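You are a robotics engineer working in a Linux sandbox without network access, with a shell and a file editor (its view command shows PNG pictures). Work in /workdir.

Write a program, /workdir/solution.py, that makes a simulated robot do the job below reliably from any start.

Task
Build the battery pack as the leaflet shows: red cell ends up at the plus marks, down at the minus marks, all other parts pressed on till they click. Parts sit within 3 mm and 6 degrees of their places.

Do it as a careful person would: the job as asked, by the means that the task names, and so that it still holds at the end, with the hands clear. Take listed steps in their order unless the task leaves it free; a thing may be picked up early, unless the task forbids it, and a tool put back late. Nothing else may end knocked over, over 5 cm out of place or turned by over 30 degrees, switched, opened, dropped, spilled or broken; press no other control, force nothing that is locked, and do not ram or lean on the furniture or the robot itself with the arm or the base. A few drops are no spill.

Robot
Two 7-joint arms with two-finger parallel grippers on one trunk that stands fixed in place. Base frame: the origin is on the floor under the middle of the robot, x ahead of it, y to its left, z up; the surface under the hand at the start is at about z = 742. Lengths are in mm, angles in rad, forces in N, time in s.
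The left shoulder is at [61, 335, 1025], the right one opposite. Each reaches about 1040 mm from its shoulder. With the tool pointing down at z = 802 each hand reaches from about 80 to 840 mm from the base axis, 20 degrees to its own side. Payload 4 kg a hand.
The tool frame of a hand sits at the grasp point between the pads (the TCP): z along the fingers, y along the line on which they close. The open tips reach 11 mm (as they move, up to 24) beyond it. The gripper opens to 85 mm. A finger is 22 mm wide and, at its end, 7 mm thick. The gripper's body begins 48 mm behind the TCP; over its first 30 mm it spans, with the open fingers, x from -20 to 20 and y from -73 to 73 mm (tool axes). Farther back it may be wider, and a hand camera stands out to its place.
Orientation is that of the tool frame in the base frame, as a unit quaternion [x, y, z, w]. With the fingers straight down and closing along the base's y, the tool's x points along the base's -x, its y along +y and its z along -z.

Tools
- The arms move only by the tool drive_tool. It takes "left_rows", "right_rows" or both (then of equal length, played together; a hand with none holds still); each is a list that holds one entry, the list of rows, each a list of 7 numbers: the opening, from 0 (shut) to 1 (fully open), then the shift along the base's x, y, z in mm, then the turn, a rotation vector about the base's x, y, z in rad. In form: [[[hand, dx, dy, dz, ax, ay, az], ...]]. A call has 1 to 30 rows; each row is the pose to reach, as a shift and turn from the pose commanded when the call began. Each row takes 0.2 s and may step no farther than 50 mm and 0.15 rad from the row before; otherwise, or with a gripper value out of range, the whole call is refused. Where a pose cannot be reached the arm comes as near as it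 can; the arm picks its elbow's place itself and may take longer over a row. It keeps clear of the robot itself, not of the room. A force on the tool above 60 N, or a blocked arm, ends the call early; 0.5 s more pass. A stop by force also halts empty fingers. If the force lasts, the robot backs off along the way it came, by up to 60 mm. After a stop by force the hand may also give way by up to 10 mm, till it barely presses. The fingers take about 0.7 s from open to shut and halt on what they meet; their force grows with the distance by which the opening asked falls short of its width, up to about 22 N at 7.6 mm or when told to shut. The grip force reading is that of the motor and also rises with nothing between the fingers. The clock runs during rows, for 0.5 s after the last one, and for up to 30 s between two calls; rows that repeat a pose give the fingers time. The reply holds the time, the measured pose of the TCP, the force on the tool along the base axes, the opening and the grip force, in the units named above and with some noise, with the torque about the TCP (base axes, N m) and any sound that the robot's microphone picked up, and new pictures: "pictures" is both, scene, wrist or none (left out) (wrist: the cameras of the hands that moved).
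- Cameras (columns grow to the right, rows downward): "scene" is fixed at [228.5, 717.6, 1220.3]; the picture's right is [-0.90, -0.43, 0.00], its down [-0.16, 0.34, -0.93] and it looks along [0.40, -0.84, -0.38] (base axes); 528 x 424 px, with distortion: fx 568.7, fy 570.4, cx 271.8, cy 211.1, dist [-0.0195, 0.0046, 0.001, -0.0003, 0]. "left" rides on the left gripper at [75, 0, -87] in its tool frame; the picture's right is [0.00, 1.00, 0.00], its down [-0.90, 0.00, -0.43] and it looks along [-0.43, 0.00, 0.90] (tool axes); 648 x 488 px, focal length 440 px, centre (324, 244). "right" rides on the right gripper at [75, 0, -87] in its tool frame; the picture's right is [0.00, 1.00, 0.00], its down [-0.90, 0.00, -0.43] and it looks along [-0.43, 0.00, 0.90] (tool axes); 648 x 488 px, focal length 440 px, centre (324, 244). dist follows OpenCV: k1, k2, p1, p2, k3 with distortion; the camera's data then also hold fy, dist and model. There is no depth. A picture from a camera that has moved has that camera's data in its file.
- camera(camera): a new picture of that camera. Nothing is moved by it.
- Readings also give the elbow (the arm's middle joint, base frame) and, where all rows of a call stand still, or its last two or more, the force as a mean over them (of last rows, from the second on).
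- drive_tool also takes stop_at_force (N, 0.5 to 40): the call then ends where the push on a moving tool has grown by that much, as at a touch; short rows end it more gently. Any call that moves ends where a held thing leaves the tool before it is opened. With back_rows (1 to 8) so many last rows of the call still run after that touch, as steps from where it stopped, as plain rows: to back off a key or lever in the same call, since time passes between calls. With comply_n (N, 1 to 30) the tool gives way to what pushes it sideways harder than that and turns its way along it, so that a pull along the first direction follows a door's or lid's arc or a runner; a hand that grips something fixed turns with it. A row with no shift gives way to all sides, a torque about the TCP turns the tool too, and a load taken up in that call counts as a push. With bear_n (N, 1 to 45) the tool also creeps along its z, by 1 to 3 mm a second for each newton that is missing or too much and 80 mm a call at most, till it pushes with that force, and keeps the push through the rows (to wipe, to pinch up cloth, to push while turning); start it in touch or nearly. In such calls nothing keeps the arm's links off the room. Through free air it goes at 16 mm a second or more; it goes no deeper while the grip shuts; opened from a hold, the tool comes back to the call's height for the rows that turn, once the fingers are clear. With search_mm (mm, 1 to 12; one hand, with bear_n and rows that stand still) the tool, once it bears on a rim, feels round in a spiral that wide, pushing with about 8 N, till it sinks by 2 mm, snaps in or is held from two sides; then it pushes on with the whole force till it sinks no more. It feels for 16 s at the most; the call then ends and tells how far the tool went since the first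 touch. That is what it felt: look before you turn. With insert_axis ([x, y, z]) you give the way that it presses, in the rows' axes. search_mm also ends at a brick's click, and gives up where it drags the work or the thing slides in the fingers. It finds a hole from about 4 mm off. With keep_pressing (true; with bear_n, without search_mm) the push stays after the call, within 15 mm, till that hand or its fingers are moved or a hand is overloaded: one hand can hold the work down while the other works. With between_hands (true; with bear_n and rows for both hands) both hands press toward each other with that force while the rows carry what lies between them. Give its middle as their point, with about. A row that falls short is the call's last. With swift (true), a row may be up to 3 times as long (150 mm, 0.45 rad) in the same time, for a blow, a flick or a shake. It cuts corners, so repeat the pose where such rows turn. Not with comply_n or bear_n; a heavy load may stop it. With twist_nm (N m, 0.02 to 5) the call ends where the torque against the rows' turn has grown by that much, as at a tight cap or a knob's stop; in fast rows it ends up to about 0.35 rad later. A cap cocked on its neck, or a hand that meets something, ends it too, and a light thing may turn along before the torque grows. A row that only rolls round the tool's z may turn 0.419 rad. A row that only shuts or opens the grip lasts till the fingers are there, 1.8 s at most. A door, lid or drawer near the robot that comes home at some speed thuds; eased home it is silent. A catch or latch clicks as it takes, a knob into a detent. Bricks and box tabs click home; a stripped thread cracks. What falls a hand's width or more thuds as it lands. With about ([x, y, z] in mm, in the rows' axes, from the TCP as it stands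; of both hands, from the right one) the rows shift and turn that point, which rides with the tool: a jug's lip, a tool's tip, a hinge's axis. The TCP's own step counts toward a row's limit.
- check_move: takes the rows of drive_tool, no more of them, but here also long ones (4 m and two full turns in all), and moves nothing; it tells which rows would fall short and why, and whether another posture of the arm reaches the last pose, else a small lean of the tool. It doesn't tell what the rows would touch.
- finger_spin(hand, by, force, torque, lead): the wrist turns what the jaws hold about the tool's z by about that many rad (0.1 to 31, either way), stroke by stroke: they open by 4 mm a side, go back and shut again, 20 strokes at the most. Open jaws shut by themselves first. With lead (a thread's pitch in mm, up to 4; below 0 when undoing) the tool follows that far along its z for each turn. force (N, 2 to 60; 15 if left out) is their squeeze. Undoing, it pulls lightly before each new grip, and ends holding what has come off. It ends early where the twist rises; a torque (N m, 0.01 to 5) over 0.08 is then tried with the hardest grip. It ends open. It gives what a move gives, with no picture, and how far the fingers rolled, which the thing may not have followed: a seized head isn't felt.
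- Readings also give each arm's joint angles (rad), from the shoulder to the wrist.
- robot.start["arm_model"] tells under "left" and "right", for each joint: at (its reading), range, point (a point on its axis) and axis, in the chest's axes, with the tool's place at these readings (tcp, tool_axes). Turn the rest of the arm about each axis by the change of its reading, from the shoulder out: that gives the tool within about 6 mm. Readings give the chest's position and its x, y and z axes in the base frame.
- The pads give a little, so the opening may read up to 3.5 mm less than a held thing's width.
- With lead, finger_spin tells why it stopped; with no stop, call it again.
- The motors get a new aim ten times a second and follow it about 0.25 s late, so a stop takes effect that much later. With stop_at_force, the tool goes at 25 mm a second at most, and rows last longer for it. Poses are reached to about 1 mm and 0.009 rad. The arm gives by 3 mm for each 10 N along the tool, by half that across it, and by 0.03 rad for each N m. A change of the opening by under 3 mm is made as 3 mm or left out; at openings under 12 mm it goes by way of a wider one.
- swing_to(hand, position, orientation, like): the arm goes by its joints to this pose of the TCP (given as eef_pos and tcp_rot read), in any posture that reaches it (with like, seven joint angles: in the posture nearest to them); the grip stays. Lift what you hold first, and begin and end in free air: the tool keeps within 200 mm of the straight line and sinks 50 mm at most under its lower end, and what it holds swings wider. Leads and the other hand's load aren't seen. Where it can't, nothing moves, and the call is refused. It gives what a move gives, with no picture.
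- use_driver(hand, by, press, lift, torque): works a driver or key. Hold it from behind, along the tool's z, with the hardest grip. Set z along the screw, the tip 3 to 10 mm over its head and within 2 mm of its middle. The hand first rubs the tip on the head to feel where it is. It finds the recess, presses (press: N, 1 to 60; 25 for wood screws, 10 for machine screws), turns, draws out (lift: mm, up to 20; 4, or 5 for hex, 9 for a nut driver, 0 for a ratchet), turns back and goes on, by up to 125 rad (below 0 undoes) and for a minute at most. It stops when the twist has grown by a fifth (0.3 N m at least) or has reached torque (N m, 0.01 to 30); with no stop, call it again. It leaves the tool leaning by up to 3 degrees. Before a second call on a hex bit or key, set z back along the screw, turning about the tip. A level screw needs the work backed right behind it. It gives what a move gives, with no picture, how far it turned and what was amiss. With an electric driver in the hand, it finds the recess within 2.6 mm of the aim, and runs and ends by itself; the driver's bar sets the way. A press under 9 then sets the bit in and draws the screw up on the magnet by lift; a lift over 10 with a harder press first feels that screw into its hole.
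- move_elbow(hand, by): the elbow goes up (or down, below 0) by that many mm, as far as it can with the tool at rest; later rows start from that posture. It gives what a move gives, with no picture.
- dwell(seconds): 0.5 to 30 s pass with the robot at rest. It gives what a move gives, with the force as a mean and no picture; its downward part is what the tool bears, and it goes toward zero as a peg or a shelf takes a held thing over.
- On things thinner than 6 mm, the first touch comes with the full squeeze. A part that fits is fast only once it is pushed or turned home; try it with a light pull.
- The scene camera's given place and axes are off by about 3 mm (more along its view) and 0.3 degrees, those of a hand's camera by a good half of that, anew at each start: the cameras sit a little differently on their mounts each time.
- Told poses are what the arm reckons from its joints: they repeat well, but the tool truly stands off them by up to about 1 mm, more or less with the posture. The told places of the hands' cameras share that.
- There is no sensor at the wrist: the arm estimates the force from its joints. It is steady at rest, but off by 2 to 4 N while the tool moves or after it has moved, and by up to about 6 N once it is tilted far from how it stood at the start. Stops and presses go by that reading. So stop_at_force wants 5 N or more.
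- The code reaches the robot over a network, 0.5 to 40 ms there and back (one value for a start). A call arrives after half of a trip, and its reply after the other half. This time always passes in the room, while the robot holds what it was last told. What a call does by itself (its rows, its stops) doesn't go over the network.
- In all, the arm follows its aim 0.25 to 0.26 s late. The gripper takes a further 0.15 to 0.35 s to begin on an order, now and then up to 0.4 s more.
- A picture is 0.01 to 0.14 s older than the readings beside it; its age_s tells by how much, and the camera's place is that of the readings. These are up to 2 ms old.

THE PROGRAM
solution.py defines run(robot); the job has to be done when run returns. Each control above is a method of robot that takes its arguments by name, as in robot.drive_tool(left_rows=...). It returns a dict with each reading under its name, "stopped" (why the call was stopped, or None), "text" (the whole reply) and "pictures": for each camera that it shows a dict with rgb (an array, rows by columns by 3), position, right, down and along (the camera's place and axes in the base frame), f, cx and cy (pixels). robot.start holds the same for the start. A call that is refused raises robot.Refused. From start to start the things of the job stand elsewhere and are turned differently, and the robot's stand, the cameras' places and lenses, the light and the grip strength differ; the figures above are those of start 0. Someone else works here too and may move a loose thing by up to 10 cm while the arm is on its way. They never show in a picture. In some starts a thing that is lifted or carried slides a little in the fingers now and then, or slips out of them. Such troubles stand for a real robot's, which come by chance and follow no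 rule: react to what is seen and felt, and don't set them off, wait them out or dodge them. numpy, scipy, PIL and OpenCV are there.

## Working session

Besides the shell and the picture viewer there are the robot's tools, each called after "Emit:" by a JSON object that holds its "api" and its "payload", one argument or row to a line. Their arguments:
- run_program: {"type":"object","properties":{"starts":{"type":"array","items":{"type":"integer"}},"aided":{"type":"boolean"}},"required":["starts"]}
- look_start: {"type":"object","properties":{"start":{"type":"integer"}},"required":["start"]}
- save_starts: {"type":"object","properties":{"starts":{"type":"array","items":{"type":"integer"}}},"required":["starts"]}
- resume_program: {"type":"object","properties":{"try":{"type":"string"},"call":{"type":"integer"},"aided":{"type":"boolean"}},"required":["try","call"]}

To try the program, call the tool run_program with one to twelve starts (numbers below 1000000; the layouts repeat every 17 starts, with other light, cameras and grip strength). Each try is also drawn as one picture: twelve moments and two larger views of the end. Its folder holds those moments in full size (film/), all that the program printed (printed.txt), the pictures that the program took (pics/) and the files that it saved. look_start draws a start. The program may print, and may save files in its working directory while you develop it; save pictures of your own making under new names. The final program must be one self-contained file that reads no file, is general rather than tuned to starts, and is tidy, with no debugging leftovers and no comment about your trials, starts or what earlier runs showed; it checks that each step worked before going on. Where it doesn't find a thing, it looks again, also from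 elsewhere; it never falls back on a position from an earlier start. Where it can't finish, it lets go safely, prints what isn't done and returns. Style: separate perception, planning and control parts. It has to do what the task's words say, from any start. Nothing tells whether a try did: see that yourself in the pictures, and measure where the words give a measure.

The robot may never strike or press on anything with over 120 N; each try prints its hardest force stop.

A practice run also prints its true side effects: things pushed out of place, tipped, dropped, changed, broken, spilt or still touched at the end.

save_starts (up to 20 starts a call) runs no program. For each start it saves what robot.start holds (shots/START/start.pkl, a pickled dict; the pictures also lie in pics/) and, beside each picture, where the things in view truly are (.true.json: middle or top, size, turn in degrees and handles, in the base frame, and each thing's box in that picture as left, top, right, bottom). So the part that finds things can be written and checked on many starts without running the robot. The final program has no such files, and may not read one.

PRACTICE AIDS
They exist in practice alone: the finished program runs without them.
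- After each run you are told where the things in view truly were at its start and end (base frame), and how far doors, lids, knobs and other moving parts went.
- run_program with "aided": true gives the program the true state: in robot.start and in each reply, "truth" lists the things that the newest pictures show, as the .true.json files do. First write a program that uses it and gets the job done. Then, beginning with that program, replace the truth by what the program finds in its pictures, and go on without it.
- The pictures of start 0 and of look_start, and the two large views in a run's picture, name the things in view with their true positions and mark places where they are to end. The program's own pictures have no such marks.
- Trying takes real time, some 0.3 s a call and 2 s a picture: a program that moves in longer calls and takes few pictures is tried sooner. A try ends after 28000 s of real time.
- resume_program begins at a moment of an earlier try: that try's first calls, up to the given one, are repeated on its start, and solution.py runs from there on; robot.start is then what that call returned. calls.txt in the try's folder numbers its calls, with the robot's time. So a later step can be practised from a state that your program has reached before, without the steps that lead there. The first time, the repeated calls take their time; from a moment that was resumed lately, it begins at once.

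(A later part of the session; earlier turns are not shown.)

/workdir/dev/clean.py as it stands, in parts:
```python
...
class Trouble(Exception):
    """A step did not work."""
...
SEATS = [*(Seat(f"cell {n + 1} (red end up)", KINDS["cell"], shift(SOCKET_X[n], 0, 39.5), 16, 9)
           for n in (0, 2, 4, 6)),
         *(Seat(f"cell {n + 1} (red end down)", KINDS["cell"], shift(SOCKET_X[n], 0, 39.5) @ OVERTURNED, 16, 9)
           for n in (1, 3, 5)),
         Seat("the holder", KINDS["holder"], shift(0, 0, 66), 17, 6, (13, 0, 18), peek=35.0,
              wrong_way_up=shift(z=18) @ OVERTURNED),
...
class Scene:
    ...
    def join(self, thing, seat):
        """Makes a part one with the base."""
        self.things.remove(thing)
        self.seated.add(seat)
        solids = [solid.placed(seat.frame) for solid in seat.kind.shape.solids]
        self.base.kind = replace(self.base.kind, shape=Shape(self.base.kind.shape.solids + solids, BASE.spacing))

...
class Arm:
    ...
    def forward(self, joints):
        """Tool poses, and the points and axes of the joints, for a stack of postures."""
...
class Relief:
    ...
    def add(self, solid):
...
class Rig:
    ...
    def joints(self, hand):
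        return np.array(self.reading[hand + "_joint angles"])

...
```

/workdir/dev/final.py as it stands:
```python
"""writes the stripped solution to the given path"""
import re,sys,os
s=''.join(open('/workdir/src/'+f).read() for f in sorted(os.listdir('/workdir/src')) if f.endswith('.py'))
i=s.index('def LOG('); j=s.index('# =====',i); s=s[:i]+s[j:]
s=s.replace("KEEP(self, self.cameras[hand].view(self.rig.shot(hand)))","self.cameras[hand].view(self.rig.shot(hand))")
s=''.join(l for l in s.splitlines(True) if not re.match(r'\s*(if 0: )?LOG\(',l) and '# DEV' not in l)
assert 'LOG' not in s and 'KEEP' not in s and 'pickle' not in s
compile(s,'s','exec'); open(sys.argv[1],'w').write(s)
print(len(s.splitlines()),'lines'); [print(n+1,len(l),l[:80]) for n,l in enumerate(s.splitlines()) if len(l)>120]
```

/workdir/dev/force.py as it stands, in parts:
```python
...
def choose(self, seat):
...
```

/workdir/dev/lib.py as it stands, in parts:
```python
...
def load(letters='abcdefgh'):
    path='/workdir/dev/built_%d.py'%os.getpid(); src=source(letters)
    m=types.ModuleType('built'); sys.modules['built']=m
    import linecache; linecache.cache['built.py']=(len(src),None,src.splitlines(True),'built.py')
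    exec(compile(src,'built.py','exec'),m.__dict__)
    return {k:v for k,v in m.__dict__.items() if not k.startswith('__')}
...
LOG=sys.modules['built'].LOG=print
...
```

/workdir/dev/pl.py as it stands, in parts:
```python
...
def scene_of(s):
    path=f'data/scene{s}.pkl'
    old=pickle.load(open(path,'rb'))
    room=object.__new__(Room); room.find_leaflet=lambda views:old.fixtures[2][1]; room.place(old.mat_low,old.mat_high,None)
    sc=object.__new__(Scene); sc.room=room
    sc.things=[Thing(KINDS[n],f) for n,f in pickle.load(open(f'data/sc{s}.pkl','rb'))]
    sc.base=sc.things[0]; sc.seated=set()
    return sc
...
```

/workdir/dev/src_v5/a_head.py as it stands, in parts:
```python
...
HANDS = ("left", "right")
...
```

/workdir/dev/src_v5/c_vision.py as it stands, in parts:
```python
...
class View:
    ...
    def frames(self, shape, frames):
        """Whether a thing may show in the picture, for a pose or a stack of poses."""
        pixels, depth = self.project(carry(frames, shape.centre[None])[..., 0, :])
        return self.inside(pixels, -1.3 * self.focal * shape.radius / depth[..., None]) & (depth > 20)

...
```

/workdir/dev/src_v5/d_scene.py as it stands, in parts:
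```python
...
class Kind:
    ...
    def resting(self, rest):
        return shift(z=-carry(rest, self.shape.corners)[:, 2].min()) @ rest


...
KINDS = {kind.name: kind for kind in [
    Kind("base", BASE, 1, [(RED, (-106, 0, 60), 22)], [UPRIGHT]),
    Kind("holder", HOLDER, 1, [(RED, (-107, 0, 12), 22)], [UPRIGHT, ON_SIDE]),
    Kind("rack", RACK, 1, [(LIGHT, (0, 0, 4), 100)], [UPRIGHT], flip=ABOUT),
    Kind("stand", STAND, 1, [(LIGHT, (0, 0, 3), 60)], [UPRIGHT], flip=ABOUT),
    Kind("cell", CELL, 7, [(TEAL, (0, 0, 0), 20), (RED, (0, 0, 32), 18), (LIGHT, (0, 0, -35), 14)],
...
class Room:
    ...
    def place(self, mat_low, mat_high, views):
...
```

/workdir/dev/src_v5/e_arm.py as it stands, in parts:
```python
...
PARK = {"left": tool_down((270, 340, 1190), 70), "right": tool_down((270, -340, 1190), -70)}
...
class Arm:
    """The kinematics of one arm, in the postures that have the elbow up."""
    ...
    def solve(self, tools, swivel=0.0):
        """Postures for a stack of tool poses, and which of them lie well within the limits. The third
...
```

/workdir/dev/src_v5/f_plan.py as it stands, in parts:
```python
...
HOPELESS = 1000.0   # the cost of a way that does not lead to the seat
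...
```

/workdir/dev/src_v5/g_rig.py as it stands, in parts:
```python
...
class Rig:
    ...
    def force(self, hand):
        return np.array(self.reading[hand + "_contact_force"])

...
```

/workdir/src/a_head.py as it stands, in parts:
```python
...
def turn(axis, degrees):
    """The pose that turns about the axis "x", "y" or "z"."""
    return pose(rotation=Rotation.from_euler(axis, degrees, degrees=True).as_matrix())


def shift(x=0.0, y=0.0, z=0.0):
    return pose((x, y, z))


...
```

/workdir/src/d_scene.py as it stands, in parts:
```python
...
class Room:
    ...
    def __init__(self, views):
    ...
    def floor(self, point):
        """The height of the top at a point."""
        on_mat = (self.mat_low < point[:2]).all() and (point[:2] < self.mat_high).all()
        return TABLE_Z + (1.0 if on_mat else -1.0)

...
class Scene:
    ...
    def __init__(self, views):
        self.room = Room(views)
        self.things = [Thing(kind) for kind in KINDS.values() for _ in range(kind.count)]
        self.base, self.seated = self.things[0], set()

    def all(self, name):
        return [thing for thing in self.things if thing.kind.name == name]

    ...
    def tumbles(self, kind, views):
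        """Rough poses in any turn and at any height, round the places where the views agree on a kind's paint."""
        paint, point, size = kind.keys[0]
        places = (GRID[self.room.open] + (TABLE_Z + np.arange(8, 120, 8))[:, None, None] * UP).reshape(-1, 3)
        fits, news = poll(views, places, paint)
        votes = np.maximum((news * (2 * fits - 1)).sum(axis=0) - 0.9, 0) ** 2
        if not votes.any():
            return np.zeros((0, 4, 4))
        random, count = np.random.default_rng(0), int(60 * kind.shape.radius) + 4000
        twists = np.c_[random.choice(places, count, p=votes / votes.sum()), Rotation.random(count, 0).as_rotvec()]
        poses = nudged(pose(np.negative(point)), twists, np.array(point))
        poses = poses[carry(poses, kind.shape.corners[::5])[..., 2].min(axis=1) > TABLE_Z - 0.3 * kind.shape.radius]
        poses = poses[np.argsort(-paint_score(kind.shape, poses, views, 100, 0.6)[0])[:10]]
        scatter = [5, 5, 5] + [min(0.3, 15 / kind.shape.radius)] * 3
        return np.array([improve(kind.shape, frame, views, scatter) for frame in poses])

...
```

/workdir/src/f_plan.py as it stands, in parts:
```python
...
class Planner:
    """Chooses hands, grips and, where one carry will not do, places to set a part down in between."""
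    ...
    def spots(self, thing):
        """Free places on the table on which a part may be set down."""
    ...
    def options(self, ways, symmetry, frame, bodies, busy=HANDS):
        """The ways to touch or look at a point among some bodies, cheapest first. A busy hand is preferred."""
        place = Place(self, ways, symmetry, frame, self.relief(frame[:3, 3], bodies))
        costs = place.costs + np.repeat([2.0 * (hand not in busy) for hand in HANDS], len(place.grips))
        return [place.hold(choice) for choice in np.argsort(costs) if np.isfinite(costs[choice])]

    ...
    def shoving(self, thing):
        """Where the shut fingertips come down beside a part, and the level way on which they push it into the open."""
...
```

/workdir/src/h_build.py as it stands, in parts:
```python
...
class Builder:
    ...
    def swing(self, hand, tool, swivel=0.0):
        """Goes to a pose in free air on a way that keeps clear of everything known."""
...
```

```bash
cd /workdir && cat src/h_build.py
```

```text
# ======================================================================================
# Control: the job
# ======================================================================================

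SURVEY = [("left", tool_down((480, 170, 1080), 40)), ("left", tool_down((630, 70, 1070), 35)),
          ("left", tool_down((400, -20, 1080), 90)), ("right", tool_down((400, -80, 1080), -90)),
          ("right", tool_down((500, -250, 1080), -80)), ("right", tool_down((670, -290, 1070), -40)),
          ("right", tool_down((610, -70, 1070), -25))]
WIDE_OPEN = 86.0
TOUCH = 8.0         # the force that ends a move where nothing should be in the way
DOWN = 4.5          # a part that is felt to stand higher than this over its place is not home
ATTEMPTS = 20       # carries and fresh starts for one seat


@dataclass
class Load:
    """A part in a hand."""
    thing: Thing
    hand: str
    grip: Grip
    frame: np.ndarray       # in the tool's frame, as last seen
    taken: np.ndarray       # the same, as it was taken or has slid since


class Builder:
    """Looks, plans and moves, one part after the other."""

    def __init__(self, robot):
        self.rig = Rig(robot)
        self.arms = {hand: Arm(robot.start, hand) for hand in HANDS}
        self.cameras = {hand: HandCamera() for hand in HANDS}
        self.scene = self.planner = self.load = None
        self.away = set(HANDS)      # the hands that are not parked
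        self.tours = 0
        self.bumped = False         # a hand has met something that the scene does not know of

    # ---- moving ------------------------------------------------------------------

    def posture(self, hand, tool, swivel=0.0):
        return self.arms[hand].solve(tool[None], swivel)[0][0]

    def move(self, hand, *goals, **options):
        """A straight move that should meet nothing."""
        self.check(self.rig.drive(hand, *goals, **options))

    def check(self, stopped=None):
        load = self.load
        if load and (self.rig.width(load.hand) < 4 or "left the tool" in (stopped or "")):
            self.unload().lose()
            load.thing.tumbled = True
            raise Trouble(f"the {load.thing.kind.name} slipped out of the hand")
        if stopped:
            self.bumped = True
            raise Trouble(stopped)

    def unload(self):
        """Hands the load back to the scene, at the pose in which it was held."""
        load, self.load = self.load, None
        load.thing.frame = self.rig.tool(load.hand) @ load.frame
        self.scene.things.append(load.thing)
        return load.thing

    def holds(self, hand):
        return self.load is not None and self.load.hand == hand

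    def swing(self, hand, tool, swivel=0.0):
        """Goes to a pose in free air on a way that keeps clear of everything known."""
        way = [self.posture(hand, tool, swivel)]
        if self.scene:
            load = [carry(self.load.frame, studs(self.load.thing.kind.shape.solids, 9.0))] if self.holds(hand) else []
            router = Router(self.arms[hand], self.scene, round(self.rig.width(hand)), load)
            way = router.route(self.rig.joints(hand), way[0])
        if not way:
            self.move(hand, shift(z=40.0 * (self.rig.aim[hand][2, 3] < HUB[hand][2, 3])) @ self.rig.aim[hand])
            raise Trouble("the arm has no free way")
        for joints in way[:-1]:
            self.hop(hand, joints)
        self.hop(hand, way[-1], tool)

    def hop(self, hand, joints, tool=None, splits=3):
        """One swing to a posture; two shorter ones where the robot refuses it."""
        try:
            stopped = self.rig.swing(hand, self.arms[hand].forward(joints[None])[0][0] if tool is None else tool, joints)
        except Trouble:
            LOG('REFUSED', self.rig.joints(hand), joints.round(2))
            if not splits:
                raise
            self.hop(hand, (self.rig.joints(hand) + joints) / 2, None, splits - 1)
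            return self.hop(hand, joints, tool, splits - 1)
        self.check(stopped)

    def park(self, hand):
        if hand in self.away:
            self.swing(hand, PARK[hand])
            self.away.discard(hand)

    def travel(self, hand, tool, swivel=0.0):
        """Brings a hand to a pose over the table, with the other one out of its way."""
        self.park(other(hand))
        self.away.add(hand)
        self.swing(hand, tool, swivel)

    @contextmanager
    def visit(self, hold, hover, dodge=0.0):
        """Brings a hand over a place for some work down there, and up again however that ends."""
        hand, load = hold.hand, self.load
        try:
            self.travel(hand, hover, hold.swivel)
        except Trouble:
            self.planner.setbacks += [hold] * (self.load is load)
            raise
        try:
            yield
        finally:
            back = self.rig.aim[hand] @ shift(z=-dodge)
            top = shift(z=max((hover - back)[2, 3], 0)) @ back
            stopped = self.rig.drive(hand, back, top, step=20)
            if stopped:
                self.rig.drive(hand, top, step=20)
            self.check(stopped)

    # ---- looking -----------------------------------------------------------------

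    def look(self, hand):
        return KEEP(self, self.cameras[hand].view(self.rig.shot(hand)))

    def looks(self, viewpoints):
        """Yields the views from those of some hands and tool poses that can be reached."""
        for hand, tool, swivel in viewpoints:
            with suppress(Trouble):
                self.travel(hand, tool, swivel)
                if not self.holds(hand) and self.rig.width(hand) < WIDE_OPEN - 5:
                    self.move(hand, width=WIDE_OPEN)
                view = self.look(hand)
                if self.holds(hand):
                    view.hidden |= view.cover(self.load.thing.kind.shape, view.tool @ self.load.frame, grow=6)
                yield view

    def survey(self):
        """The first look at the table."""
        start = self.rig.robot.start
        shots = [(hand, Shot(start["pictures"][hand], self.rig.tool(hand), self.rig.width(hand))) for hand in HANDS]
        for hand, tool in SURVEY:
            self.travel(hand, tool)
            shots.append((hand, self.rig.shot(hand)))
        __import__('pickle').dump([dict(hand=h, pic=s.picture, tool=s.tool, width=s.width, truth=t) for (h, s), t in zip(shots, [start.get('truth')] * 2 + self.rig.truths)], open('survey.pkl', 'wb'))  # DEV
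        for hand in HANDS:
            self.cameras[hand].calibrate([shot for owner, shot in shots if owner == hand])
        views = [self.cameras[hand].view(shot) for hand, shot in shots]
        self.scene = Scene(views)
        self.scene.search(views, self.scene.things)
        self.planner = Planner(self.arms, self.scene, self.rig.joints)
        if any(thing.frame is None for thing in self.scene.things):
            self.tour()

    def tour(self):
        """Looks over the whole table again, each time from other places."""
        self.tours, self.bumped = self.tours + 1, False
        lower, roll = shift(z=-25 * (self.tours % 3)), turn("z", 12 * (self.tours % 4) - 18)
        if views := list(self.looks((hand, lower @ tool @ roll, 0.0) for hand, tool in SURVEY)):
            self.scene.review(views)

    def look_round(self, thing):
        """Looks for a lost thing near where it was, from more and more sides, and then everywhere."""
        point, views = np.r_[thing.last_seen[:2, 3], TABLE_Z], []
        for view in self.looks(self.planner.viewpoints(point)):
            views.append(view)
            if len(views) > 1:
                self.scene.review(views, point)
            if thing.frame is not None:
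                return
        self.tour()
        thing.last_seen = None

    def find(self, *names):
        """Looks for all that was lost, and makes sure that a thing of each of some kinds is known."""
        for thing in self.scene.missing():
            if thing.frame is None:
                self.look_round(thing)
        if self.bumped or not all(map(self.scene.known, names)):
            self.tour()
        for name in names:
            if not self.scene.known(name):
                raise Trouble(f"the {name} is not to be found")

    def watch_load(self, *anchors):
        """Sees anew, in one picture, how the load sits in the hand and where some things are."""
        load = self.load
        view = self.look(load.hand)
        load.frame = self.scene.in_hand(load.thing.kind, load.taken, view, load.grip.firm)
        if spread(load.thing.kind.shape, load.frame, load.taken) > 4.5:
            load.taken = load.frame
        for thing in anchors:
            if not self.scene.track(thing, [view], [(load.thing.kind.shape, view.tool @ load.frame)]):
                raise Trouble(f"the {thing.kind.name} is not where it was")

    # ---- handling ----------------------------------------------------------------

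    def sight(self, thing, hand):
        """Takes a close look at a thing that the hand is about to touch."""
        before = thing.frame
        if not self.scene.track(thing, [self.look(hand)]) or spread(thing.kind.shape, thing.frame, before) > 6:
            raise Trouble(f"the {thing.kind.name} is not where it was")

    def take(self, thing, hold):
        hand = hold.hand
        with self.visit(hold, shift(z=LIFT) @ hold.tool):
            self.move(hand, width=hold.opening)
            thing.frame = hold.frame
            self.sight(thing, hand)
            tool = thing.frame @ hold.grip.tool
            thing.lose()
            if not self.rig.drive(hand, shift(z=LIFT - 25) @ tool, tool, stop_at_force=TOUCH):
                self.rig.drive(hand, width=0)
            LOG('grip', self.rig.width(hand), 'servo', (self.rig.tool(hand) - tool)[:3, 3].round(1), self.rig.force(hand))
            if abs(self.rig.width(hand) - hold.grip.width) > 4:
                self.rig.drive(hand, width=hold.opening)
                self.planner.setbacks.append(hold)
                raise Trouble(f"the fingers missed the {thing.kind.name}")
            error = (inverse(self.rig.tool(hand)) @ tool)[:3, 3] * (1, 0, 1)
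            frame = shift(*error) @ inverse(hold.grip.tool)
            self.scene.things.remove(thing)
            self.load = Load(thing, hand, hold.grip, frame, frame)

    def tool_for(self, frame, height=0.0):
        """The tool pose that has the load at a height over a pose."""
        return shift(z=height) @ frame @ inverse(self.load.frame)

    def offset(self, frame):
        """How far the load is from a pose."""
        return (self.rig.tool(self.load.hand) @ self.load.frame - frame)[:3, 3]

    def lower(self, frame, height, force, step):
        """Lowers the load to a height over a pose, or till it bears with a force. Returns whether it bore."""
        stopped = self.rig.drive(self.load.hand, self.tool_for(frame, height), step=step, stop_at_force=force)
        self.check()
        return bool(stopped)

    def release(self, opening):
        hand = self.load.hand
        self.unload()
        self.rig.drive(hand, width=opening)

    def set_down(self, hold):
        thing = self.load.thing
        with self.visit(hold, self.tool_for(hold.frame, LIFT)):
            self.watch_load()
            self.move(hold.hand, self.tool_for(hold.frame, LIFT - 20))
            if not self.lower(hold.frame, 8, TOUCH, 45):
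                self.lower(hold.frame, -12, 5, 1.0)
            LOG('set down', self.offset(hold.frame).round(1), self.rig.force(hold.hand))
            if self.offset(hold.frame)[2] > 15:
                self.planner.setbacks.append(hold)
                self.bumped = True
                raise Trouble(f"something lies where the {thing.kind.name} was to go")
            self.release(hold.opening)
        self.scene.settle(thing)

    def line_up(self, goal, height):
        """Holds the load over a pose. Returns the pose to aim at, which makes up for the arm's lag."""
        hand = self.load.hand
        for _ in range(3):
            lag = ((self.rig.aim[hand] - self.rig.tool(hand)) @ self.load.frame)[:2, 3]
            aim = shift(*np.clip(lag, -1, 1)) @ goal
            self.move(hand, self.tool_for(aim, height), step=12)
            LOG('lag', lag.round(1), 'now', self.offset(goal).round(1))
            if np.linalg.norm(self.offset(goal)[:2]) < 1.0:
                break
        return aim

    def push_home(self, hand, depth, force):
        """Pushes down with up to a force, and eases off again. As the arm gives outward, the push leans inward."""
        rig, start, travel = self.rig, self.rig.aim[hand], depth + 0.6 * force
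        way = 0.2 * unit((self.arms[hand].shoulder - start[:3, 3]) * (1, 1, 0)) - UP
        if not rig.drive(hand, shift(*travel * way) @ start, step=max(1.3, travel / 27), stop_at_force=force):
            LOG('no stop', rig.force(hand), (rig.tool(hand) - rig.aim[hand])[:3, 3].round(1))
            rig.drive(hand, shift(*(start - rig.tool(hand))[2, 3] * way) @ start)

    def try_in(self, seat, goal):
        """Lowers the load into its seat and, once it has caught there, pushes it on. Returns whether it is down."""
        clicks = self.rig.clicks
        bore = self.lower(self.line_up(goal, seat.entry + 4), -14, 14, 1.3)
        caught = bore and self.offset(goal)[2] < seat.catch
        LOG('ended', self.offset(goal).round(1), self.rig.force(self.load.hand), 'clicks', self.rig.clicks)
        if caught and seat.button and self.rig.clicks == clicks:
            self.push_home(self.load.hand, max(self.offset(goal)[2], 0), 30)
            caught = self.offset(goal)[2] < DOWN
            LOG('pushed', self.offset(goal).round(1), self.rig.force(self.load.hand), 'clicks', self.rig.clicks)
        return caught or self.rig.clicks > clicks

    def comes_off(self):
        """Pulls lightly on the load in its seat. One that has latched takes up the weight of the pack."""
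        hand, start = self.load.hand, self.rig.aim[self.load.hand]
        self.move(hand, shift(z=1.5) @ start)
        before = self.rig.force(hand)[2]
        stopped = self.rig.drive(hand, shift(z=7) @ start, step=1.0, stop_at_force=5)
        latched = stopped or self.rig.force(hand)[2] < before - 3
        LOG('pulled', bool(stopped), before, self.rig.force(hand))
        if latched:
            self.move(hand, start)
        return not latched

    def insert(self, seat, hold):
        """Puts the load into its seat. It is aimed from pictures, and felt for along the line they show worst.
        A part that turns out to be upside down stays in the hand."""
        hand, base, shape, clicks = hold.hand, self.scene.base, seat.kind.shape, self.rig.clicks
        place, hover = inverse(base.frame) @ hold.frame, seat.entry + 8
        dodge, across = shift(*-seat.dodge * hold.tool[:3, 2] * (1, 1, 0)), hold.frame[:3, 1]
        peek = shift(*seat.peek * across * np.sign(across @ (self.arms[hand].shoulder - hold.frame[:3, 3])))
        with self.visit(hold, peek @ dodge @ self.tool_for(hold.frame, LIFT), seat.dodge):
            self.watch_load(base)
            if spread(shape, self.load.frame, inverse(hold.grip.tool)) > 8 + 0.1 * shape.radius:
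                raise Trouble(f"the {seat.kind.name} has slid too far in the fingers")
            high, low = (peek @ self.tool_for(base.frame @ place, height) for height in (LIFT - 3, hover))
            self.move(hand, dodge @ high, dodge @ low, low, stop_at_force=TOUCH)
            for aside in (0, 2, -2, 4, -4):
                self.watch_load(base)
                goal = shift(*aside * np.cross(hold.tool[:3, 1], UP)) @ base.frame @ place
                if seat.peek:
                    self.move(hand, self.tool_for(goal, hover), step=12)
                if self.try_in(seat, goal):
                    doubtful = seat.wrong_way_up is not None and self.load.thing.tumbled and self.rig.clicks == clicks
                    if not (doubtful and self.comes_off()):
                        self.release(hold.opening)
                    return
                self.move(hand, self.tool_for(goal, hover), peek @ self.tool_for(goal, hover), step=12)
            self.planner.setbacks.append(hold)
            raise Trouble(f"{seat.label} would not go in")

    def turn_over(self, half_turn):
        """Passes the load to the other hand, which takes it by its other face."""
        given, taken = self.planner.handover(self.load, half_turn)
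        self.travel(given.hand, self.tool_for(given.frame))
        tool = self.rig.tool(given.hand) @ self.load.frame @ half_turn @ taken.grip.tool
        self.away.add(taken.hand)
        self.swing(taken.hand, tool @ shift(z=-LIFT))
        self.move(taken.hand, width=taken.opening)
        if not self.rig.drive(taken.hand, tool, stop_at_force=TOUCH):
            self.rig.drive(taken.hand, width=0)
        LOG('handover', self.rig.width(taken.hand), self.rig.force(taken.hand), self.rig.force(given.hand))
        if abs(self.rig.width(taken.hand) - taken.grip.width) < 4:
            frame = inverse(taken.grip.tool)
            self.load = Load(self.load.thing, taken.hand, taken.grip, frame, frame)
        idle = other(self.load.hand)
        self.move(idle, width=taken.opening)
        self.move(idle, self.rig.aim[idle] @ shift(z=-LIFT), step=20)

    def press(self, thing, seat):
        """Presses on a part with the shut fingertips, harder than any catch needs. Returns whether it is down."""
        base, clicks = self.scene.base, self.rig.clicks
        hold = self.planner.pressing(thing, base.frame @ seat.frame @ shift(*seat.button), self.away)
        hand, place = hold.hand, inverse(base.frame) @ hold.tool
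        self.move(hand, width=0)
        with self.visit(hold, shift(z=LIFT) @ hold.tool):
            self.sight(base, hand)
            tool = base.frame @ place
            self.move(hand, shift(z=LIFT - 25) @ tool, shift(z=seat.entry + 5) @ tool, stop_at_force=TOUCH)
            self.rig.drive(hand, shift(z=-12) @ tool, step=1.3, stop_at_force=TOUCH)
            self.push_home(hand, seat.catch, 36)
            height = (self.rig.tool(hand) - tool)[2, 3] + PRESS_GAP
            LOG('pressed', (self.rig.tool(hand) - tool)[:3, 3].round(1) + (0, 0, 2.5), self.rig.force(hand), 'clicks', self.rig.clicks)
        self.move(hand, width=WIDE_OPEN)
        return self.rig.clicks > clicks or abs(height) < DOWN

    def dislodge(self, thing):
        """Pushes a part that no grip fits toward the open, with the shut fingertips."""
        try:
            hold, way = self.planner.shoving(thing)
            LOG('DRAG', hold.hand, hold.frame[:3, 3].round(), way.round(0), hold.tool[:3, 2].round(2))
            self.move(hold.hand, width=0)
            with self.visit(hold, shift(z=LIFT) @ hold.tool):
                self.sight(thing, hold.hand)
                thing.tumbled = True
                self.move(hold.hand, shift(z=LIFT - 25) @ hold.tool, hold.tool, stop_at_force=TOUCH)
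                self.rig.drive(hold.hand, pose(way) @ hold.tool, step=4, stop_at_force=TOUCH)
        finally:
            thing.lose()

    # ---- the steps of the leaflet ------------------------------------------------

    def attempt(self, seat):
        """One go at a seat. Returns the part once it is home, and None if it has only come nearer to that."""
        scene, clicks = self.scene, self.rig.clicks
        self.find("base")
        if self.load:
            self.set_down(self.planner.aside(self.load))
        self.find("base", seat.kind.name)
        thing = scene.occupant(seat)
        if thing and (not seat.button or self.press(thing, seat)):
            return thing
        thing, move = self.planner.choose(seat)
        LOG('PLAN', seat.label, thing.middle.round(), move.take.hand, 'seats' if move.seats else 'table', round(move.cost, 1), GRIPS[seat.kind.name].index(move.take.grip))
        if move.cost > HOPELESS or move.take.failures > 1:
            return self.dislodge(thing)
        self.take(thing, move.take)
        if not move.seats:
            return self.set_down(move.leave)
        self.insert(seat, move.leave)
        if self.load:
            return self.turn_over(seat.wrong_way_up)
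        down = not seat.button or self.rig.clicks > clicks or self.press(thing, seat)
        seen = scene.confirm(thing, seat, [self.look(*self.away)])
        if (down and seen) or (seat.button and self.rig.clicks > clicks):
            return thing
        thing.lose()
        raise Trouble("it does not go home")

    def fill(self, seat):
        """Works at one seat till its part is home, and starts afresh after whatever goes wrong."""
        self.planner.setbacks.clear()
        trouble = None
        for _ in range(ATTEMPTS):
            try:
                if thing := self.attempt(seat):
                    return self.scene.join(thing, seat)
            except Trouble as cause:
                LOG('TROUBLE', cause)
                trouble = cause
        raise Trouble(f"{seat.label} could not be fitted: {trouble}")

    def build(self):
        self.survey()
        for seat in SEATS:
            if seat not in self.scene.seated:
                self.fill(seat)

    def finish(self):
        """Lets go of what is still held, and clears the hands away."""
        with suppress(Trouble):
            if self.load:
                self.set_down(self.planner.aside(self.load))
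        with suppress(Trouble):
            if self.load:
                hand, top = self.load.hand, self.rig.aim[self.load.hand]
                self.rig.drive(hand, shift(z=TABLE_Z - top[2, 3]) @ top, stop_at_force=5)
                self.release(self.load.grip.width + 14)
                self.rig.drive(hand, top, step=20)
        for hand in HANDS:
            with suppress(Trouble):
                self.park(hand)


def run(robot):
    builder = Builder(robot)
    try:
        builder.build()
        print("The battery pack is built.")
    except Trouble as trouble:
        seated = builder.scene.seated if builder.scene else ()
        print(f"Stopped: {trouble}. Not fitted: {', '.join(seat.label for seat in SEATS if seat not in seated)}.")
    finally:
        builder.finish()
```

```bash
cd /workdir && python - <<'EOF'
import re
p='src/h_build.py'; s=open(p).read()
s=s.replace('''        try:
            stopped = self.rig.swing(hand, self.arms[hand].forward(joints[None])[0][0] if tool is None else tool, joints)
''','''        if tool is None:
            tool = self.arms[hand].forward(joints[None])[0][0]
        try:
            stopped = self.rig.swing(hand, tool, joints)
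''')
s=s.replace('''raise Trouble(f"the {name} is not to be found")''','''raise Trouble(f"no {name} is to be found")''')
s=s.replace('''    except Trouble as trouble:
        seated = builder.scene.seated if builder.scene else ()
        print(f"Stopped: {trouble}. Not fitted: {', '.join(seat.label for seat in SEATS if seat not in seated)}.")
''','''    except Exception as cause:
        LOG(__import__('traceback').format_exc())
        seated = builder.scene.seated if builder.scene else ()
        print(f"Stopped: {cause}. Not fitted: {', '.join(seat.label for seat in SEATS if seat not in seated)}.")
''')
open(p,'w').write(s)
EOF
cat > dev/lint.py <<'EOF'
"""undefined / unused names, unused attributes"""
import ast,sys,builtins,symtable,re
src=open(sys.argv[1]).read(); tree=ast.parse(src)
top=symtable.symtable(src,'s','exec')
defined={s.get_name() for s in top.get_symbols() if s.is_assigned() or s.is_imported() or s.is_namespace()}
used=set()
def walk(t):
    for s in t.get_symbols():
        if s.is_referenced() and (s.is_global() or t is top):
            used.add(s.get_name())
            if s.get_name() not in defined and not hasattr(builtins,s.get_name()): print('UNDEFINED',s.get_name(),'in',t.get_name())
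        if t is not top and t.get_type()=='function' and s.is_local() and not s.is_referenced() and s.get_name() not in('_','self','.0'):
            def free(tt): return any(c.lookup(s.get_name()).is_free() if s.get_name() in c.get_identifiers() else False for c in tt.get_children())
            if not free(t): print('unused local',s.get_name(),'in',t.get_name())
    for c in t.get_children(): walk(c)
walk(top)
print('unused globals',sorted(defined-used))
loads={n.attr for n in ast.walk(tree) if isinstance(n,ast.Attribute) and isinstance(n.ctx,ast.Load)}
stores={n.attr for n in ast.walk(tree) if isinstance(n,ast.Attribute) and isinstance(n.ctx,ast.Store)}
members=set()
for c in ast.walk(tree):
    if isinstance(c,ast.ClassDef):
        for b in c.body:
            if isinstance(b,ast.FunctionDef): members.add(b.name)
            elif isinstance(b,ast.AnnAssign): members.add(b.target.id)
            elif isinstance(b,ast.Assign): members|={t.id for t in b.targets if isinstance(t,ast.Name)}
print('unused members',sorted((stores|members)-loads-{'__init__'}))
print('foreign attrs',sorted(loads-stores-members))
EOF
python dev/final.py dev/clean.py && python dev/lint.py dev/clean.py; cat dev/syn.py | head -70; cat dev/lib.py | head -60
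```

```text
2041 lines
unused local probes in fit_edges
unused local k in genexpr
unused local points in poll
unused local paint in poll
unused local right in find_leaflet
unused local left in find_leaflet
unused local name in all
unused local near in bodies
unused local but in bodies
unused local size in tumbles
unused local scatter in tumbles
unused local points in room_left
unused local middles in room_left
unused local busy in options
unused local reach in genexpr
unused local start in survey
unused globals ['fingertips', 'run']
unused members []
foreign attrs ['BORDER_REPLICATE', 'CC_STAT_AREA', 'COLOR_RGB2HSV', 'DIST_L2', 'GaussianBlur', 'INTER_AREA', 'INTER_LINEAR', 'MORPH_OPEN', 'Refused', 'T', 'any', 'append', 'arange', 'arccos', 'arctan2', 'argmax', 'argmin', 'argsort', 'argwhere', 'array', 'as_matrix', 'as_quat', 'as_rotvec', 'asarray', 'astype', 'atan2', 'c_', 'camera', 'ceil', 'choice', 'clear', 'clip', 'combinations', 'concatenate', 'connectedComponentsWithStats', 'contourArea', 'convexHull', 'copy', 'cos', 'cross', 'cumsum', 'cvtColor', 'default_rng', 'degrees', 'delete', 'diff', 'dilate', 'dirichlet', 'discard', 'distanceTransform', 'divide', 'drive_tool', 'einsum', 'exp', 'extend', 'fillConvexPoly', 'flatnonzero', 'float32', 'from_euler', 'from_matrix', 'from_quat', 'from_rotvec', 'fromkeys', 'full', 'get', 'hstack', 'hypot', 'index', 'inf', 'int32', 'int8', 'isfinite', 'isin', 'islice', 'linalg', 'linspace', 'log', 'max', 'maximum', 'mean', 'median', 'mgrid', 'min', 'minimum', 'morphologyEx', 'moveaxis', 'ndarray', 'negative', 'nonzero', 'norm', 'normal', 'ones', 'outer', 'pi', 'pointPolygonTest', 'product', 'ptp', 'r_', 'radians', 'ravel', 'reduceat', 'remap', 'remove', 'repeat', 'reshape', 'resize', 'round', 'searchsorted', 'sign', 'sin', 'split', 'sqrt',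 'stack', 'standard_normal', 'start', 'subtract', 'sum', 'swapaxes', 'swing_to', 'tile', 'tolist', 'uint8', 'unique', 'unravel_index', 'update', 'values', 'vstack', 'where', 'zeros']
"""offline plan check on synthetic layouts: python dev/syn.py first last"""
from pl import *
SH=np.array([[61,335],[61,-335]])
def far(p): return np.linalg.norm(SH-p[:2],axis=1).min()
def synth(seed):
    r=np.random.default_rng(seed); s=int(r.integers(17)); sc=scene_of(s); room=sc.room
    low=np.array([r.choice([458,510,558]),r.choice([-430,-478,-530])],float); D=shift(*(low-room.mat_low))
    leaf=D@room.fixtures[2][1]; room.find_leaflet=lambda v:leaf; room.place(low,room.mat_high+D[:2,3],None)
    for t in sc.things: t.frame=D@t.frame
    def clear(t,f,gap):
        pts=carry(f,t.kind.shape.skin[0])*(1,1,0)+(0,0,743.5)
        if not room.holds(pts,12).all(): return False
        for sh,T in sc.bodies(t):
            if sh is room.other_kit or sh is room.walls: continue
            if sh is LEAFLET:
                if sh.gaps(carry(inverse(T),pts))[:,:2].min()<gap: return False
            else:
                q=carry(T,sh.skin[0])[:,:2]
                if np.linalg.norm(q.mean(0)-pts[:,:2].mean(0))<sh.radius+t.kind.shape.radius+40 and np.linalg.norm(pts[:,None,:2]-q[None],axis=-1).min()<gap: return False
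        return True
    def toss(t,xr,yr,gap,lim,rest=None):
        for k in range(200):
            p=low+[r.uniform(*xr),r.uniform(*yr)]
            if far(p)>lim or p[0]<300: continue
            R=pose(rotation=t.frame[:3,:3]) if rest is None else rest
            f=shift(*p,room.floor(p))@turn('z',r.uniform(0,360))@t.kind.resting(R)
            if clear(t,f,gap): t.frame=f; return
    loose=[t for t in sc.things if t.kind.name in('link','module','fuse','cap')]
    old={id(t):t.frame for t in loose}
    for t in loose: t.frame=None
    if r.random()<0.6: toss(sc.base,(-110,135),(250,470),14,720)
    elif r.random()<0.3: sc.base.frame=sc.base.frame@ABOUT
    if r.random()<0.4: toss(sc.all('holder')[0],(-100,250),(300,560),16,850)
    for t in loose:
        t.frame=old[id(t)]
        if r.random()<0.7 or not clear(t,t.frame,10): toss(t,(-140,380),(-20,470),20,LIM)
    for t in sc.all('cell'):
        if r.random()<0.15: toss(t,(-160,320),(400,740),15,800,[UPRIGHT,OVERTURNED,ON_SIDE][r.integers(3)])
    return s,sc
LIM=870
def check(seed,verbose=False):
    s,sc=synth(seed); st=pickle.load(open(f'shots/{s}/start.pkl','rb')); arms={h:Arm(st,h) for h in HANDS}
    park={h:arms[h].solve(PARK[h][None])[0][0] for h in HANDS}; hub={h:arms[h].solve(HUB[h][None])[0][0] for h in HANDS}
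    q=dict(park); pl=Planner(arms,sc,lambda h:q[h]); out=[]; t00=time.time()
    for seat in SEATS:
        for hop in range(8):
            try: thing,mv=pl.choose(seat)
            except Trouble as e: out.append(f'FAIL {seat.label} {e}'); sc.join(sc.known(seat.kind.name)[0],seat); break
            if mv.cost>HOPELESS:
                out.append(f'shove {seat.kind.name} {thing.middle.round()}')
                try: hold,way=pl.shoving(thing)
                except Trouble: out.append('NOSHOVE'); sc.join(thing,seat); break
                a=arms[hold.hand]; q1=a.solve((shift(z=LIFT)@hold.tool)[None],hold.swivel)[0][0]
                if not Router(a,sc,0,[]).route(park[hold.hand],q1): out.append('NOROUTE')
                f=pose(unit(way)*SHOVE)@thing.frame; g=sc.settled(thing.kind,f); thing.frame=f if g is None else g; continue
            h=mv.take.hand; a=arms[h]; q[other(h)]=park[other(h)]
            q1=a.solve((shift(z=LIFT)@mv.take.tool)[None],mv.take.swivel)[0][0]; q2=a.solve((shift(z=LIFT)@shift(*-seat.dodge*mv.seats*mv.leave.tool[:3,2]*(1,1,0))@mv.leave.tool)[None],mv.leave.swivel)[0][0]
            r1=Router(a,sc,round(mv.take.opening),[]).route(q[h],q1); f0=thing.frame; thing.frame=None
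            r2=Router(a,sc,round(mv.take.grip.width),[carry(inverse(mv.take.grip.tool),studs(thing.kind.shape.solids,8))]).route(q1,q2)
            q[h]=q2; thing.frame=mv.leave.frame
            line=f'{seat.kind.name} {h[0]} c{mv.cost:.0f} p{pitch(mv.take.tool):.0f}/{pitch(mv.leave.tool):.0f} r{len(r1)}/{len(r2)}'+('' if mv.seats else ' ->table')
            for r,qq,w in((r1,q1,mv.take.opening),(r2,q2,mv.take.grip.width)):
                if not r: R=Router(a,sc,round(w),[]); line+=f' [g{R.relief.grade(a.forward(qq[None])[0],R.points,14.0)} room{a.room_left(qq[None],R.fixtures).round()} at {a.forward(qq[None])[0][0,:3,3].round()} {qq[:3]}]'
            if verbose: print(line,f0[:3,3])
            elif mv.cost>70 or not r1 or not r2 or hop>5: out.append(line)
            if mv.seats: sc.join(thing,seat); break
        if seat.button and not pl.options('press',sc.base.frame@seat.frame@shift(*seat.button),sc.obstacles()): out.append('NOPRESS '+seat.label)
    f=sc.base.frame
    print('==',seed,round(time.time()-t00),'base(%.0f,%.0f,%.0f)'%(*f[:2,3],np.degrees(np.arctan2(f[1,0],f[0,0]))),'; '.join(out),flush=True)
if __name__=='__main__':
import sys,os,pickle,json,time,types
sys.path.insert(0,'/workdir/dev')
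import numpy as np, cv2
from mont import mont
np.set_printoptions(suppress=True,linewidth=170,precision=2)
def source(letters='abcdefgh'):
    return ''.join(open('/workdir/src/'+f).read() for f in sorted(os.listdir('/workdir/src')) if f[0] in letters and f.endswith('.py'))
def load(letters='abcdefgh'):
    path='/workdir/dev/built_%d.py'%os.getpid(); src=source(letters)
    m=types.ModuleType('built'); sys.modules['built']=m
    import linecache; linecache.cache['built.py']=(len(src),None,src.splitlines(True),'built.py')
    exec(compile(src,'built.py','exec'),m.__dict__)
    return {k:v for k,v in m.__dict__.items() if not k.startswith('__')}
G=load(); globals().update(G)
LOG=sys.modules['built'].LOG=print
def survey(s,spoil=None):
    D=pickle.load(open(f'/workdir/data/sv{s}.pkl','rb'))
    if spoil:
        for d in D: d['pic']['rgb']=spoil(d['pic']['rgb'],d['hand'])
    cams={h:HandCamera() for h in HANDS}
    for h in HANDS: cams[h].calibrate([Shot(d['pic'],d['tool'],d['width']) for d in D if d['hand']==h])
    views=[cams[d['hand']].view(Shot(d['pic'],d['tool'],d['width'])) for d in D]
    th={}
    for d in D:
        for t in d['truth'] or []: th[(t['name'],tuple(t['centre']))]=t
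    return views,list(th.values()),cams
def draw(v,items,s=1,box=None,col=(255,0,255)):
    x0,y0,x1,y1=box or (0,0,648,488)
    im=cv2.resize((v.rgb[y0:y1,x0:x1,::-1]*255).clip(0,255).astype(np.uint8),None,fx=s,fy=s,interpolation=cv2.INTER_CUBIC)
    for sh,T in items:
        e=(v.eye-T[:3,3])@T[:3,:3]; front=sh.normals@e>sh.offsets
        E=sh.edges[(front[sh.edges[:,2]]|front[sh.edges[:,3]])&~(front[sh.edges[:,2]]&front[sh.edges[:,3]]&((sh.normals[sh.edges[:,2]]*sh.normals[sh.edges[:,3]]).sum(1)>0.8))]
        P=np.vstack([np.linspace(sh.corners[a],sh.corners[b],int(np.clip(np.linalg.norm(sh.corners[a]-sh.corners[b])*s/2.5,2,400))) for a,b in E[:,:2]])
        d=np.linalg.norm(P-e,axis=1); dep,_=sh.cast(e,(P-e)/d[:,None]); P=P[dep>d-0.5]
        px,z=v.project(carry(T,P)); px=((px[z>10]+0.5-[x0,y0])*s-0.5).round().astype(int)
        px=px[(px>=0).all(1)&(px<im.shape[1::-1]).all(1)]; im[px[:,1],px[:,0]]=col
    return im
def around(v,P,w,h):
    u,r=v.project(np.array(P,float))[0]; x0=int(np.clip(u-w/2,0,648-w)); y0=int(np.clip(r-h/2,0,488-h)); return x0,y0,x0+w,y0+h
import glob
def kept(run,n):
    """view, scene, load of a kept picture"""
    D=pickle.load(open(glob.glob(f'/workdir/runs/{run}*')[0]+f'/view{n:03d}.pkl','rb'))
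    v=View(Shot(*D['shot']),D['mount'][D['hand']],D['gains'])
    room=object.__new__(Room); room.find_leaflet=lambda views:D['room'][2]; room.place(*D['room'][:2],None)
    sc=object.__new__(Scene); sc.room=room; sc.things=[Thing(KINDS[n],f) for n,f in D['things']]; sc.base=sc.things[0]; sc.seated=set()
    solids=list(BASE.solids)
    for seat,(n,place) in zip(SEATS,D['seated']):
        sc.seated.add(seat); solids+=[x.placed(place) for x in KINDS[n].shape.solids]
    sc.base.kind=replace(sc.base.kind,shape=Shape(solids,BASE.spacing)); sc.start=D.get('start')
    return v,sc,D['load'] and (KINDS[D['load'][0]],D['load'][1])
def sheet(ims,cols,path='/workdir/dev/m1.png',s=1):
    ims=[cv2.resize(i,None,fx=s,fy=s,interpolation=cv2.INTER_AREA) for i in ims]; ims+=[ims[0]*0]*(-len(ims)%cols)
    cv2.imwrite(path,np.vstack([np.hstack(ims[k:k+cols]) for k in range(0,len(ims),cols)]))
```

```bash
cd /workdir && python - <<'EOF'
import ast
tree=ast.parse(open('dev/clean.py').read())
for f in ast.walk(tree):
    if isinstance(f,ast.FunctionDef):
        st={n.id for n in ast.walk(f) if isinstance(n,ast.Name) and isinstance(n.ctx,ast.Store)}|{a.arg for a in f.args.args}
        ld={n.id for n in ast.walk(f) if isinstance(n,ast.Name) and isinstance(n.ctx,ast.Load)}
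        u=st-ld-{'_','self'}
        if u: print(f.name,u)
EOF
cat dev/pl.py | head -40; cat dev/force.py; cat dev/synl.sh; cat dev/d6.py | head -40; cat dev/t.sh
```

```text
tumbles {'size'}
"""offline plan check on the surveyed layouts: python dev/pl.py [-v] [-j seed] layouts"""
from lib import *
sys.modules['built'].LOG=lambda *a:None
def scene_of(s):
    path=f'data/scene{s}.pkl'
    old=pickle.load(open(path,'rb'))
    room=object.__new__(Room); room.find_leaflet=lambda views:old.fixtures[2][1]; room.place(old.mat_low,old.mat_high,None)
    sc=object.__new__(Scene); sc.room=room
    sc.things=[Thing(KINDS[n],f) for n,f in pickle.load(open(f'data/sc{s}.pkl','rb'))]
    sc.base=sc.things[0]; sc.seated=set()
    return sc
def pitch(T): return np.degrees(np.arccos(np.clip(-T[2,2],-1,1)))
if __name__=='__main__':
  A=sys.argv[1:]; verbose='-v' in A; jig=None
  if '-j' in A: i=A.index('-j'); jig=int(A[i+1]); del A[i:i+2]
  for s in [int(a) for a in A if a!='-v']:
    sc=scene_of(s); st=pickle.load(open(f'shots/{s}/start.pkl','rb')); arms={h:Arm(st,h) for h in HANDS}
    if jig is not None:
        r=np.random.default_rng(jig*100+s); sc.base.frame=shift(*r.uniform(-20,20,2))@sc.base.frame@turn('z',r.uniform(-8,8))
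    park={h:arms[h].solve(PARK[h][None])[0][0] for h in HANDS}; hub={h:arms[h].solve(HUB[h][None])[0][0] for h in HANDS}
    q=dict(park); pl=Planner(arms,sc,lambda h:q[h]); out=[]; t00=time.time()
    for seat in SEATS:
        for hop in range(4):
            t0=time.time()
            try: thing,mv=pl.choose(seat)
            except Trouble as e: out.append(f'FAIL {seat.label} {e}'); break
            h=mv.take.hand; a=arms[h]; q[other(h)]=park[other(h)]
            q1=a.solve((shift(z=LIFT)@mv.take.tool)[None],mv.take.swivel)[0][0]; q2=a.solve((shift(z=LIFT)@shift(*-seat.dodge*mv.seats*mv.leave.tool[:3,2]*(1,1,0))@mv.leave.tool)[None],mv.leave.swivel)[0][0]
            r1=Router(a,sc,round(mv.take.opening),[]).route(q[h],q1); f0=thing.frame; thing.frame=None
            r2=Router(a,sc,round(mv.take.grip.width),[carry(inverse(mv.take.grip.tool),studs(thing.kind.shape.solids,8))]).route(q1,q2)
            q[h]=q2; thing.frame=mv.leave.frame
            line=f'{seat.kind.name} {h[0]} c{mv.cost:.0f} p{pitch(mv.take.tool):.0f}/{pitch(mv.leave.tool):.0f} r{len(r1)}/{len(r2)}'+(' B2' if min(q1[5],q2[5])<0 else '')+('' if mv.seats else ' ->table')
            if verbose: print(line,f0[:3,3],round(time.time()-t0,1),q1,q2)
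            elif mv.cost>25 or not r1 or not r2 or 'B2' in line: out.append(line)
            if mv.seats: sc.join(thing,seat); break
        if seat.button and not pl.options('press',sc.base.frame@seat.frame@shift(*seat.button),sc.obstacles()): out.append('NOPRESS '+seat.label)
    print('==',s,round(time.time()-t00),'; '.join(out),flush=True)
"""python dev/force.py: appends to solution.py a practice-only hook that exercises the turn-over and the drag"""
open('/workdir/solution.py','a').write('''

_insert, _choose = Builder.insert, Planner.choose
_DONE = set()
_SIDE = [0]
def insert(self, seat, hold):
    if seat.twin_face is not None and 'side' not in _DONE and _SIDE[0] < 3:
        _SIDE[0] += 1
        spot, hand = self.planner.aside(self.load), self.load.hand
        for roll in (80, -80):
            frame = spot.frame @ shift(z=62) @ turn('x', roll) @ shift(z=-9)
            ok = self.arms[hand].solve(np.array([self.tool_for(frame, 0), self.tool_for(frame, 90)]))[1].all()
            if ok:
                break
        self.travel(hand, self.tool_for(frame, 90))
        self.move(hand, self.tool_for(frame, 0), stop_at_force=6)
        LOG('TROUBLE (made) holder dropped askew', ok)
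        thing = self.load.thing
        self.release(60)
        self.rig.drive(hand, shift(z=90) @ self.rig.aim[hand], step=10)
        thing.lose()
        thing.tumbled = True
        raise Trouble('made')
    _insert(self, seat, hold)
_release = Builder.release
def release(self, opening):
    if self.load.thing.kind.name == 'holder' and self.rig.tool(self.load.hand)[2, 3] > 800:
        LOG('TROUBLE (made) pull on latched holder', self.comes_off())
    _release(self, opening)
def choose(self, seat):
    thing, move = _choose(self, seat)
    key = seat.kind.name, abs(thing.frame[2, 2]) > 0.9
    if seat.kind.name == 'holder' and not key[1]: _DONE.add('side')
    in_rack = seat.kind.name == 'cell' and thing.middle[2] > 779.5
    if key not in _DONE and not in_rack and seat.kind.name != 'holder':
        _DONE.add(key)
        LOG('TROUBLE (made) drag', key, thing.middle.round())
        move.cost = 2 * HOPELESS
    return thing, move
Builder.insert, Planner.choose, Builder.release = insert, choose, release
''')
#!/bin/bash
# runs syn.py on the listed seeds with two processes
export OMP_NUM_THREADS=1 OPENBLAS_NUM_THREADS=1
echo "$@" | xargs -n $(( ($# + 1) / 2 )) -P2 python dev/syn.py -l | cut -c1-200
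"""scene check under made-up camera faults: python dev/d6.py seed layouts"""
from lib import *
from d1 import compare
sys.modules['built'].LOG=lambda *a:None
seed=int(sys.argv[1])
for s in map(int,sys.argv[2:]):
    r=np.random.default_rng(seed*1000+s)
    P={h:dict(warm=r.uniform(-.35,.35),gain=np.exp(r.uniform(-.3,.25)),blur=r.uniform(0,1.3),noise=r.uniform(0,4)) for h in HANDS}
    def spoil(rgb,h):
        p=P[h]; x=rgb*np.exp([p['warm']*.55,0,-p['warm']*.45])*p['gain']; x=np.where(rgb>250,255,x)
        x=cv2.GaussianBlur(x,(0,0),p['blur']+.01)+p['noise']*r.standard_normal(x.shape)
        return x.clip(0,255).astype(np.uint8)
    views,th,cams=survey(s,spoil if seed else None); t0=time.time(); sc=Scene(views); sc.search(views,sc.things)
    lost=[t.kind.name for t in sc.things if t.frame is None]; out=[l for l in compare(sc,th) if not l.startswith('leaflet') or max(map(abs,map(float,l.split('[')[1][:-1].split())))>12]
    print('==',s,sc.room.mat_low,sc.room.mat_high,lost,round(time.time()-t0),(lost or out) and seed and [np.array([*p.values()]) for p in P.values()] or '')
    for l in out: print('   ',l)
    sys.stdout.flush()
#!/bin/bash
# troubles of all tries of a run
for d in /workdir/runs/$1*; do echo "== $(basename $d) ended:$(grep -c ^ended $d/log.txt) takes:$(grep -c ^grip $d/log.txt)"
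awk '/^PLAN/{plan=$0} /^VIEW/{v=$2} /TROUBLE|REFUSED|^pressed|^found|^dig|thud|stopped/{ if($0~/stopped/ && $0~/changed by as much/ && $0!~/thud/) next; if(v==0 && $0~/^found|^dig/) next; print "  V" v, substr($0,1,130), ($0~/TROUBLE/? "<" substr(plan,6):"")}' $d/log.txt | sed 's/  */ /g; s/\[ /[/g' | uniq; done
```

```bash
cd /workdir && python - <<'EOF'
p='src/d_scene.py'; s=open(p).read()
s=s.replace("        paint, point, size = kind.keys[0]\n","        paint, point, _ = kind.keys[0]\n"); open(p,'w').write(s)
p='dev/lib.py'; s=open(p).read()
s=s.replace("import glob\n","""import glob
def make_room(low,high,leaf):
    room=object.__new__(Room); room.find_leaflet=lambda views:leaf; room.find_mat=lambda views:(np.array(low),np.array(high)); room.__init__(None); return room
""")
s=s.replace("room=object.__new__(Room); room.find_leaflet=lambda views:D['room'][2]; room.place(*D['room'][:2],None)","room=make_room(*D['room'])")
open(p,'w').write(s)
p='dev/pl.py'; s=open(p).read()
s=s.replace("room=object.__new__(Room); room.find_leaflet=lambda views:old.fixtures[2][1]; room.place(old.mat_low,old.mat_high,None)","room=make_room(old.mat_low,old.mat_high,old.fixtures[2][1])")
s=s.replace("pl.options('press',sc.base.frame","pl.options(PRESSES,ROUND,sc.base.frame"); open(p,'w').write(s)
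p='dev/syn.py'; s=open(p).read()
s=s.replace("room.find_leaflet=lambda v:leaf; room.place(low,room.mat_high+D[:2,3],None)","room=sc.room=make_room(low,room.mat_high+D[:2,3],leaf)")
s=s.replace("if sh is room.other_kit or sh is room.walls: continue","if sh is room.fixtures[0][0] or sh is room.fixtures[1][0]: continue")
s=s.replace("pl.options('press',sc.base.frame","pl.options(PRESSES,ROUND,sc.base.frame"); open(p,'w').write(s)
p='dev/force.py'; s=open(p).read(); s=s.replace('twin_face','wrong_way_up'); open(p,'w').write(s)
EOF
cat > dev/side.py <<'EOF'
"""planner with every kind in every rest"""
from pl import *
for s in (0,5):
  for name,kind in KINDS.items():
    if not kind.is_part: continue
    for k,rest in enumerate(kind.rests):
        sc=scene_of(s); st=pickle.load(open(f'shots/{s}/start.pkl','rb')); arms={h:Arm(st,h) for h in HANDS}
        park={h:arms[h].solve(PARK[h][None])[0][0] for h in HANDS}; pl=Planner(arms,sc,lambda h:park[h])
        ts=sc.all(name); t=ts[0]
        for o in ts[1:]: sc.things.remove(o)
        spot=next(pl.spots(t)).frames[0][:3,3]
        t.frame=shift(*spot[:2],sc.room.floor(spot))@turn('z',37)@kind.resting(rest)
        seat=[x for x in SEATS if x.kind is kind][0]
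        th,mv=pl.choose(seat); msg=''
        if mv.cost>HOPELESS:
            h,w=pl.shoving(t); msg='shove'
        print(s,name,k,round(float(min(mv.cost,9999))),mv.seats,msg,end=' | ')
  print()
EOF
(timeout 550 python dev/side.py > dev/side.txt 2>&1 &) ; timeout 550 python dev/pl.py 0 3 7 11 14 2>&1 | tail -20; sleep 20; cat dev/side.txt
```

```text
== 0 8 
== 3 10 fuse r c31 p2/2 r1/1 ->table
== 7 7 fuse r c34 p17/17 r2/2 ->table
== 11 10 
== 14 5 fuse r c22 p47/42 r2/2 B2
```

```bash
cd /workdir && sleep 30; cat dev/side.txt; pgrep -fa side.py; OMP_NUM_THREADS=1 timeout 500 python dev/d6.py 0 0 4 9 13 2>&1 | tail
```

```text
0 holder 0 2 True  | 0 holder 1 9999 True shove | 0 cell 0 1 True  | 0 cell 1 38 False  | 0 cell 2 16 True  | 0 link 0 0 True  | 0 link 1 43 False  | 0 link 2 21 True  | 0 link 3 16 True  | 0 module 0 1 True  | 0 module 1 45 False  | 0 module 2 23 False  | 0 module 3 24 False  | 0 module 4 23 False  | 0 module 5 24 False  | 0 fuse 0 20 True  | 0 fuse 1 44 False  | 0 fuse 2 50 False  | 0 fuse 3 16 True  | 0 cap 0 0 True  | 0 cap 1 15 True  | 0 cap 2 37 False  | 
5 holder 0 1 True  | 5 holder 1 9999 True shove | 5 cell 0 2 True  | 5 cell 1 38 False  | 5 cell 2 17 True  | 5 link 0 0 True  | 5 link 1 41 False  | 5 link 2 17 True  | 5 link 3 18 True  | 5 module 0 3 True  | 5 module 1 40 False  | 5 module 2 31 False  | 5 module 3 20 True  | 5 module 4 23 False  | 5 module 5 30 False  | 5 fuse 0 34 False  | 5 fuse 1 47 False  | 5 fuse 2 54 False  | 5 fuse 3 21 True  | 5 cap 0 2 True  | 5 cap 1 28 False  | 5 cap 2 38 False  | 
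== 0 [ 458. -430.] [978. 278.] [] 9 
    cell [371.0, 68.0, 775.0] err [-1.51  4.94  0.41] tilt 10/0
== 4 [ 510. -478.] [1030.  230.] [] 48 
== 9 [ 458. -430.] [978. 278.] [] 11 
    stand YAW -180
== 13 [ 558. -430.] [1078.  278.] [] 7 
```

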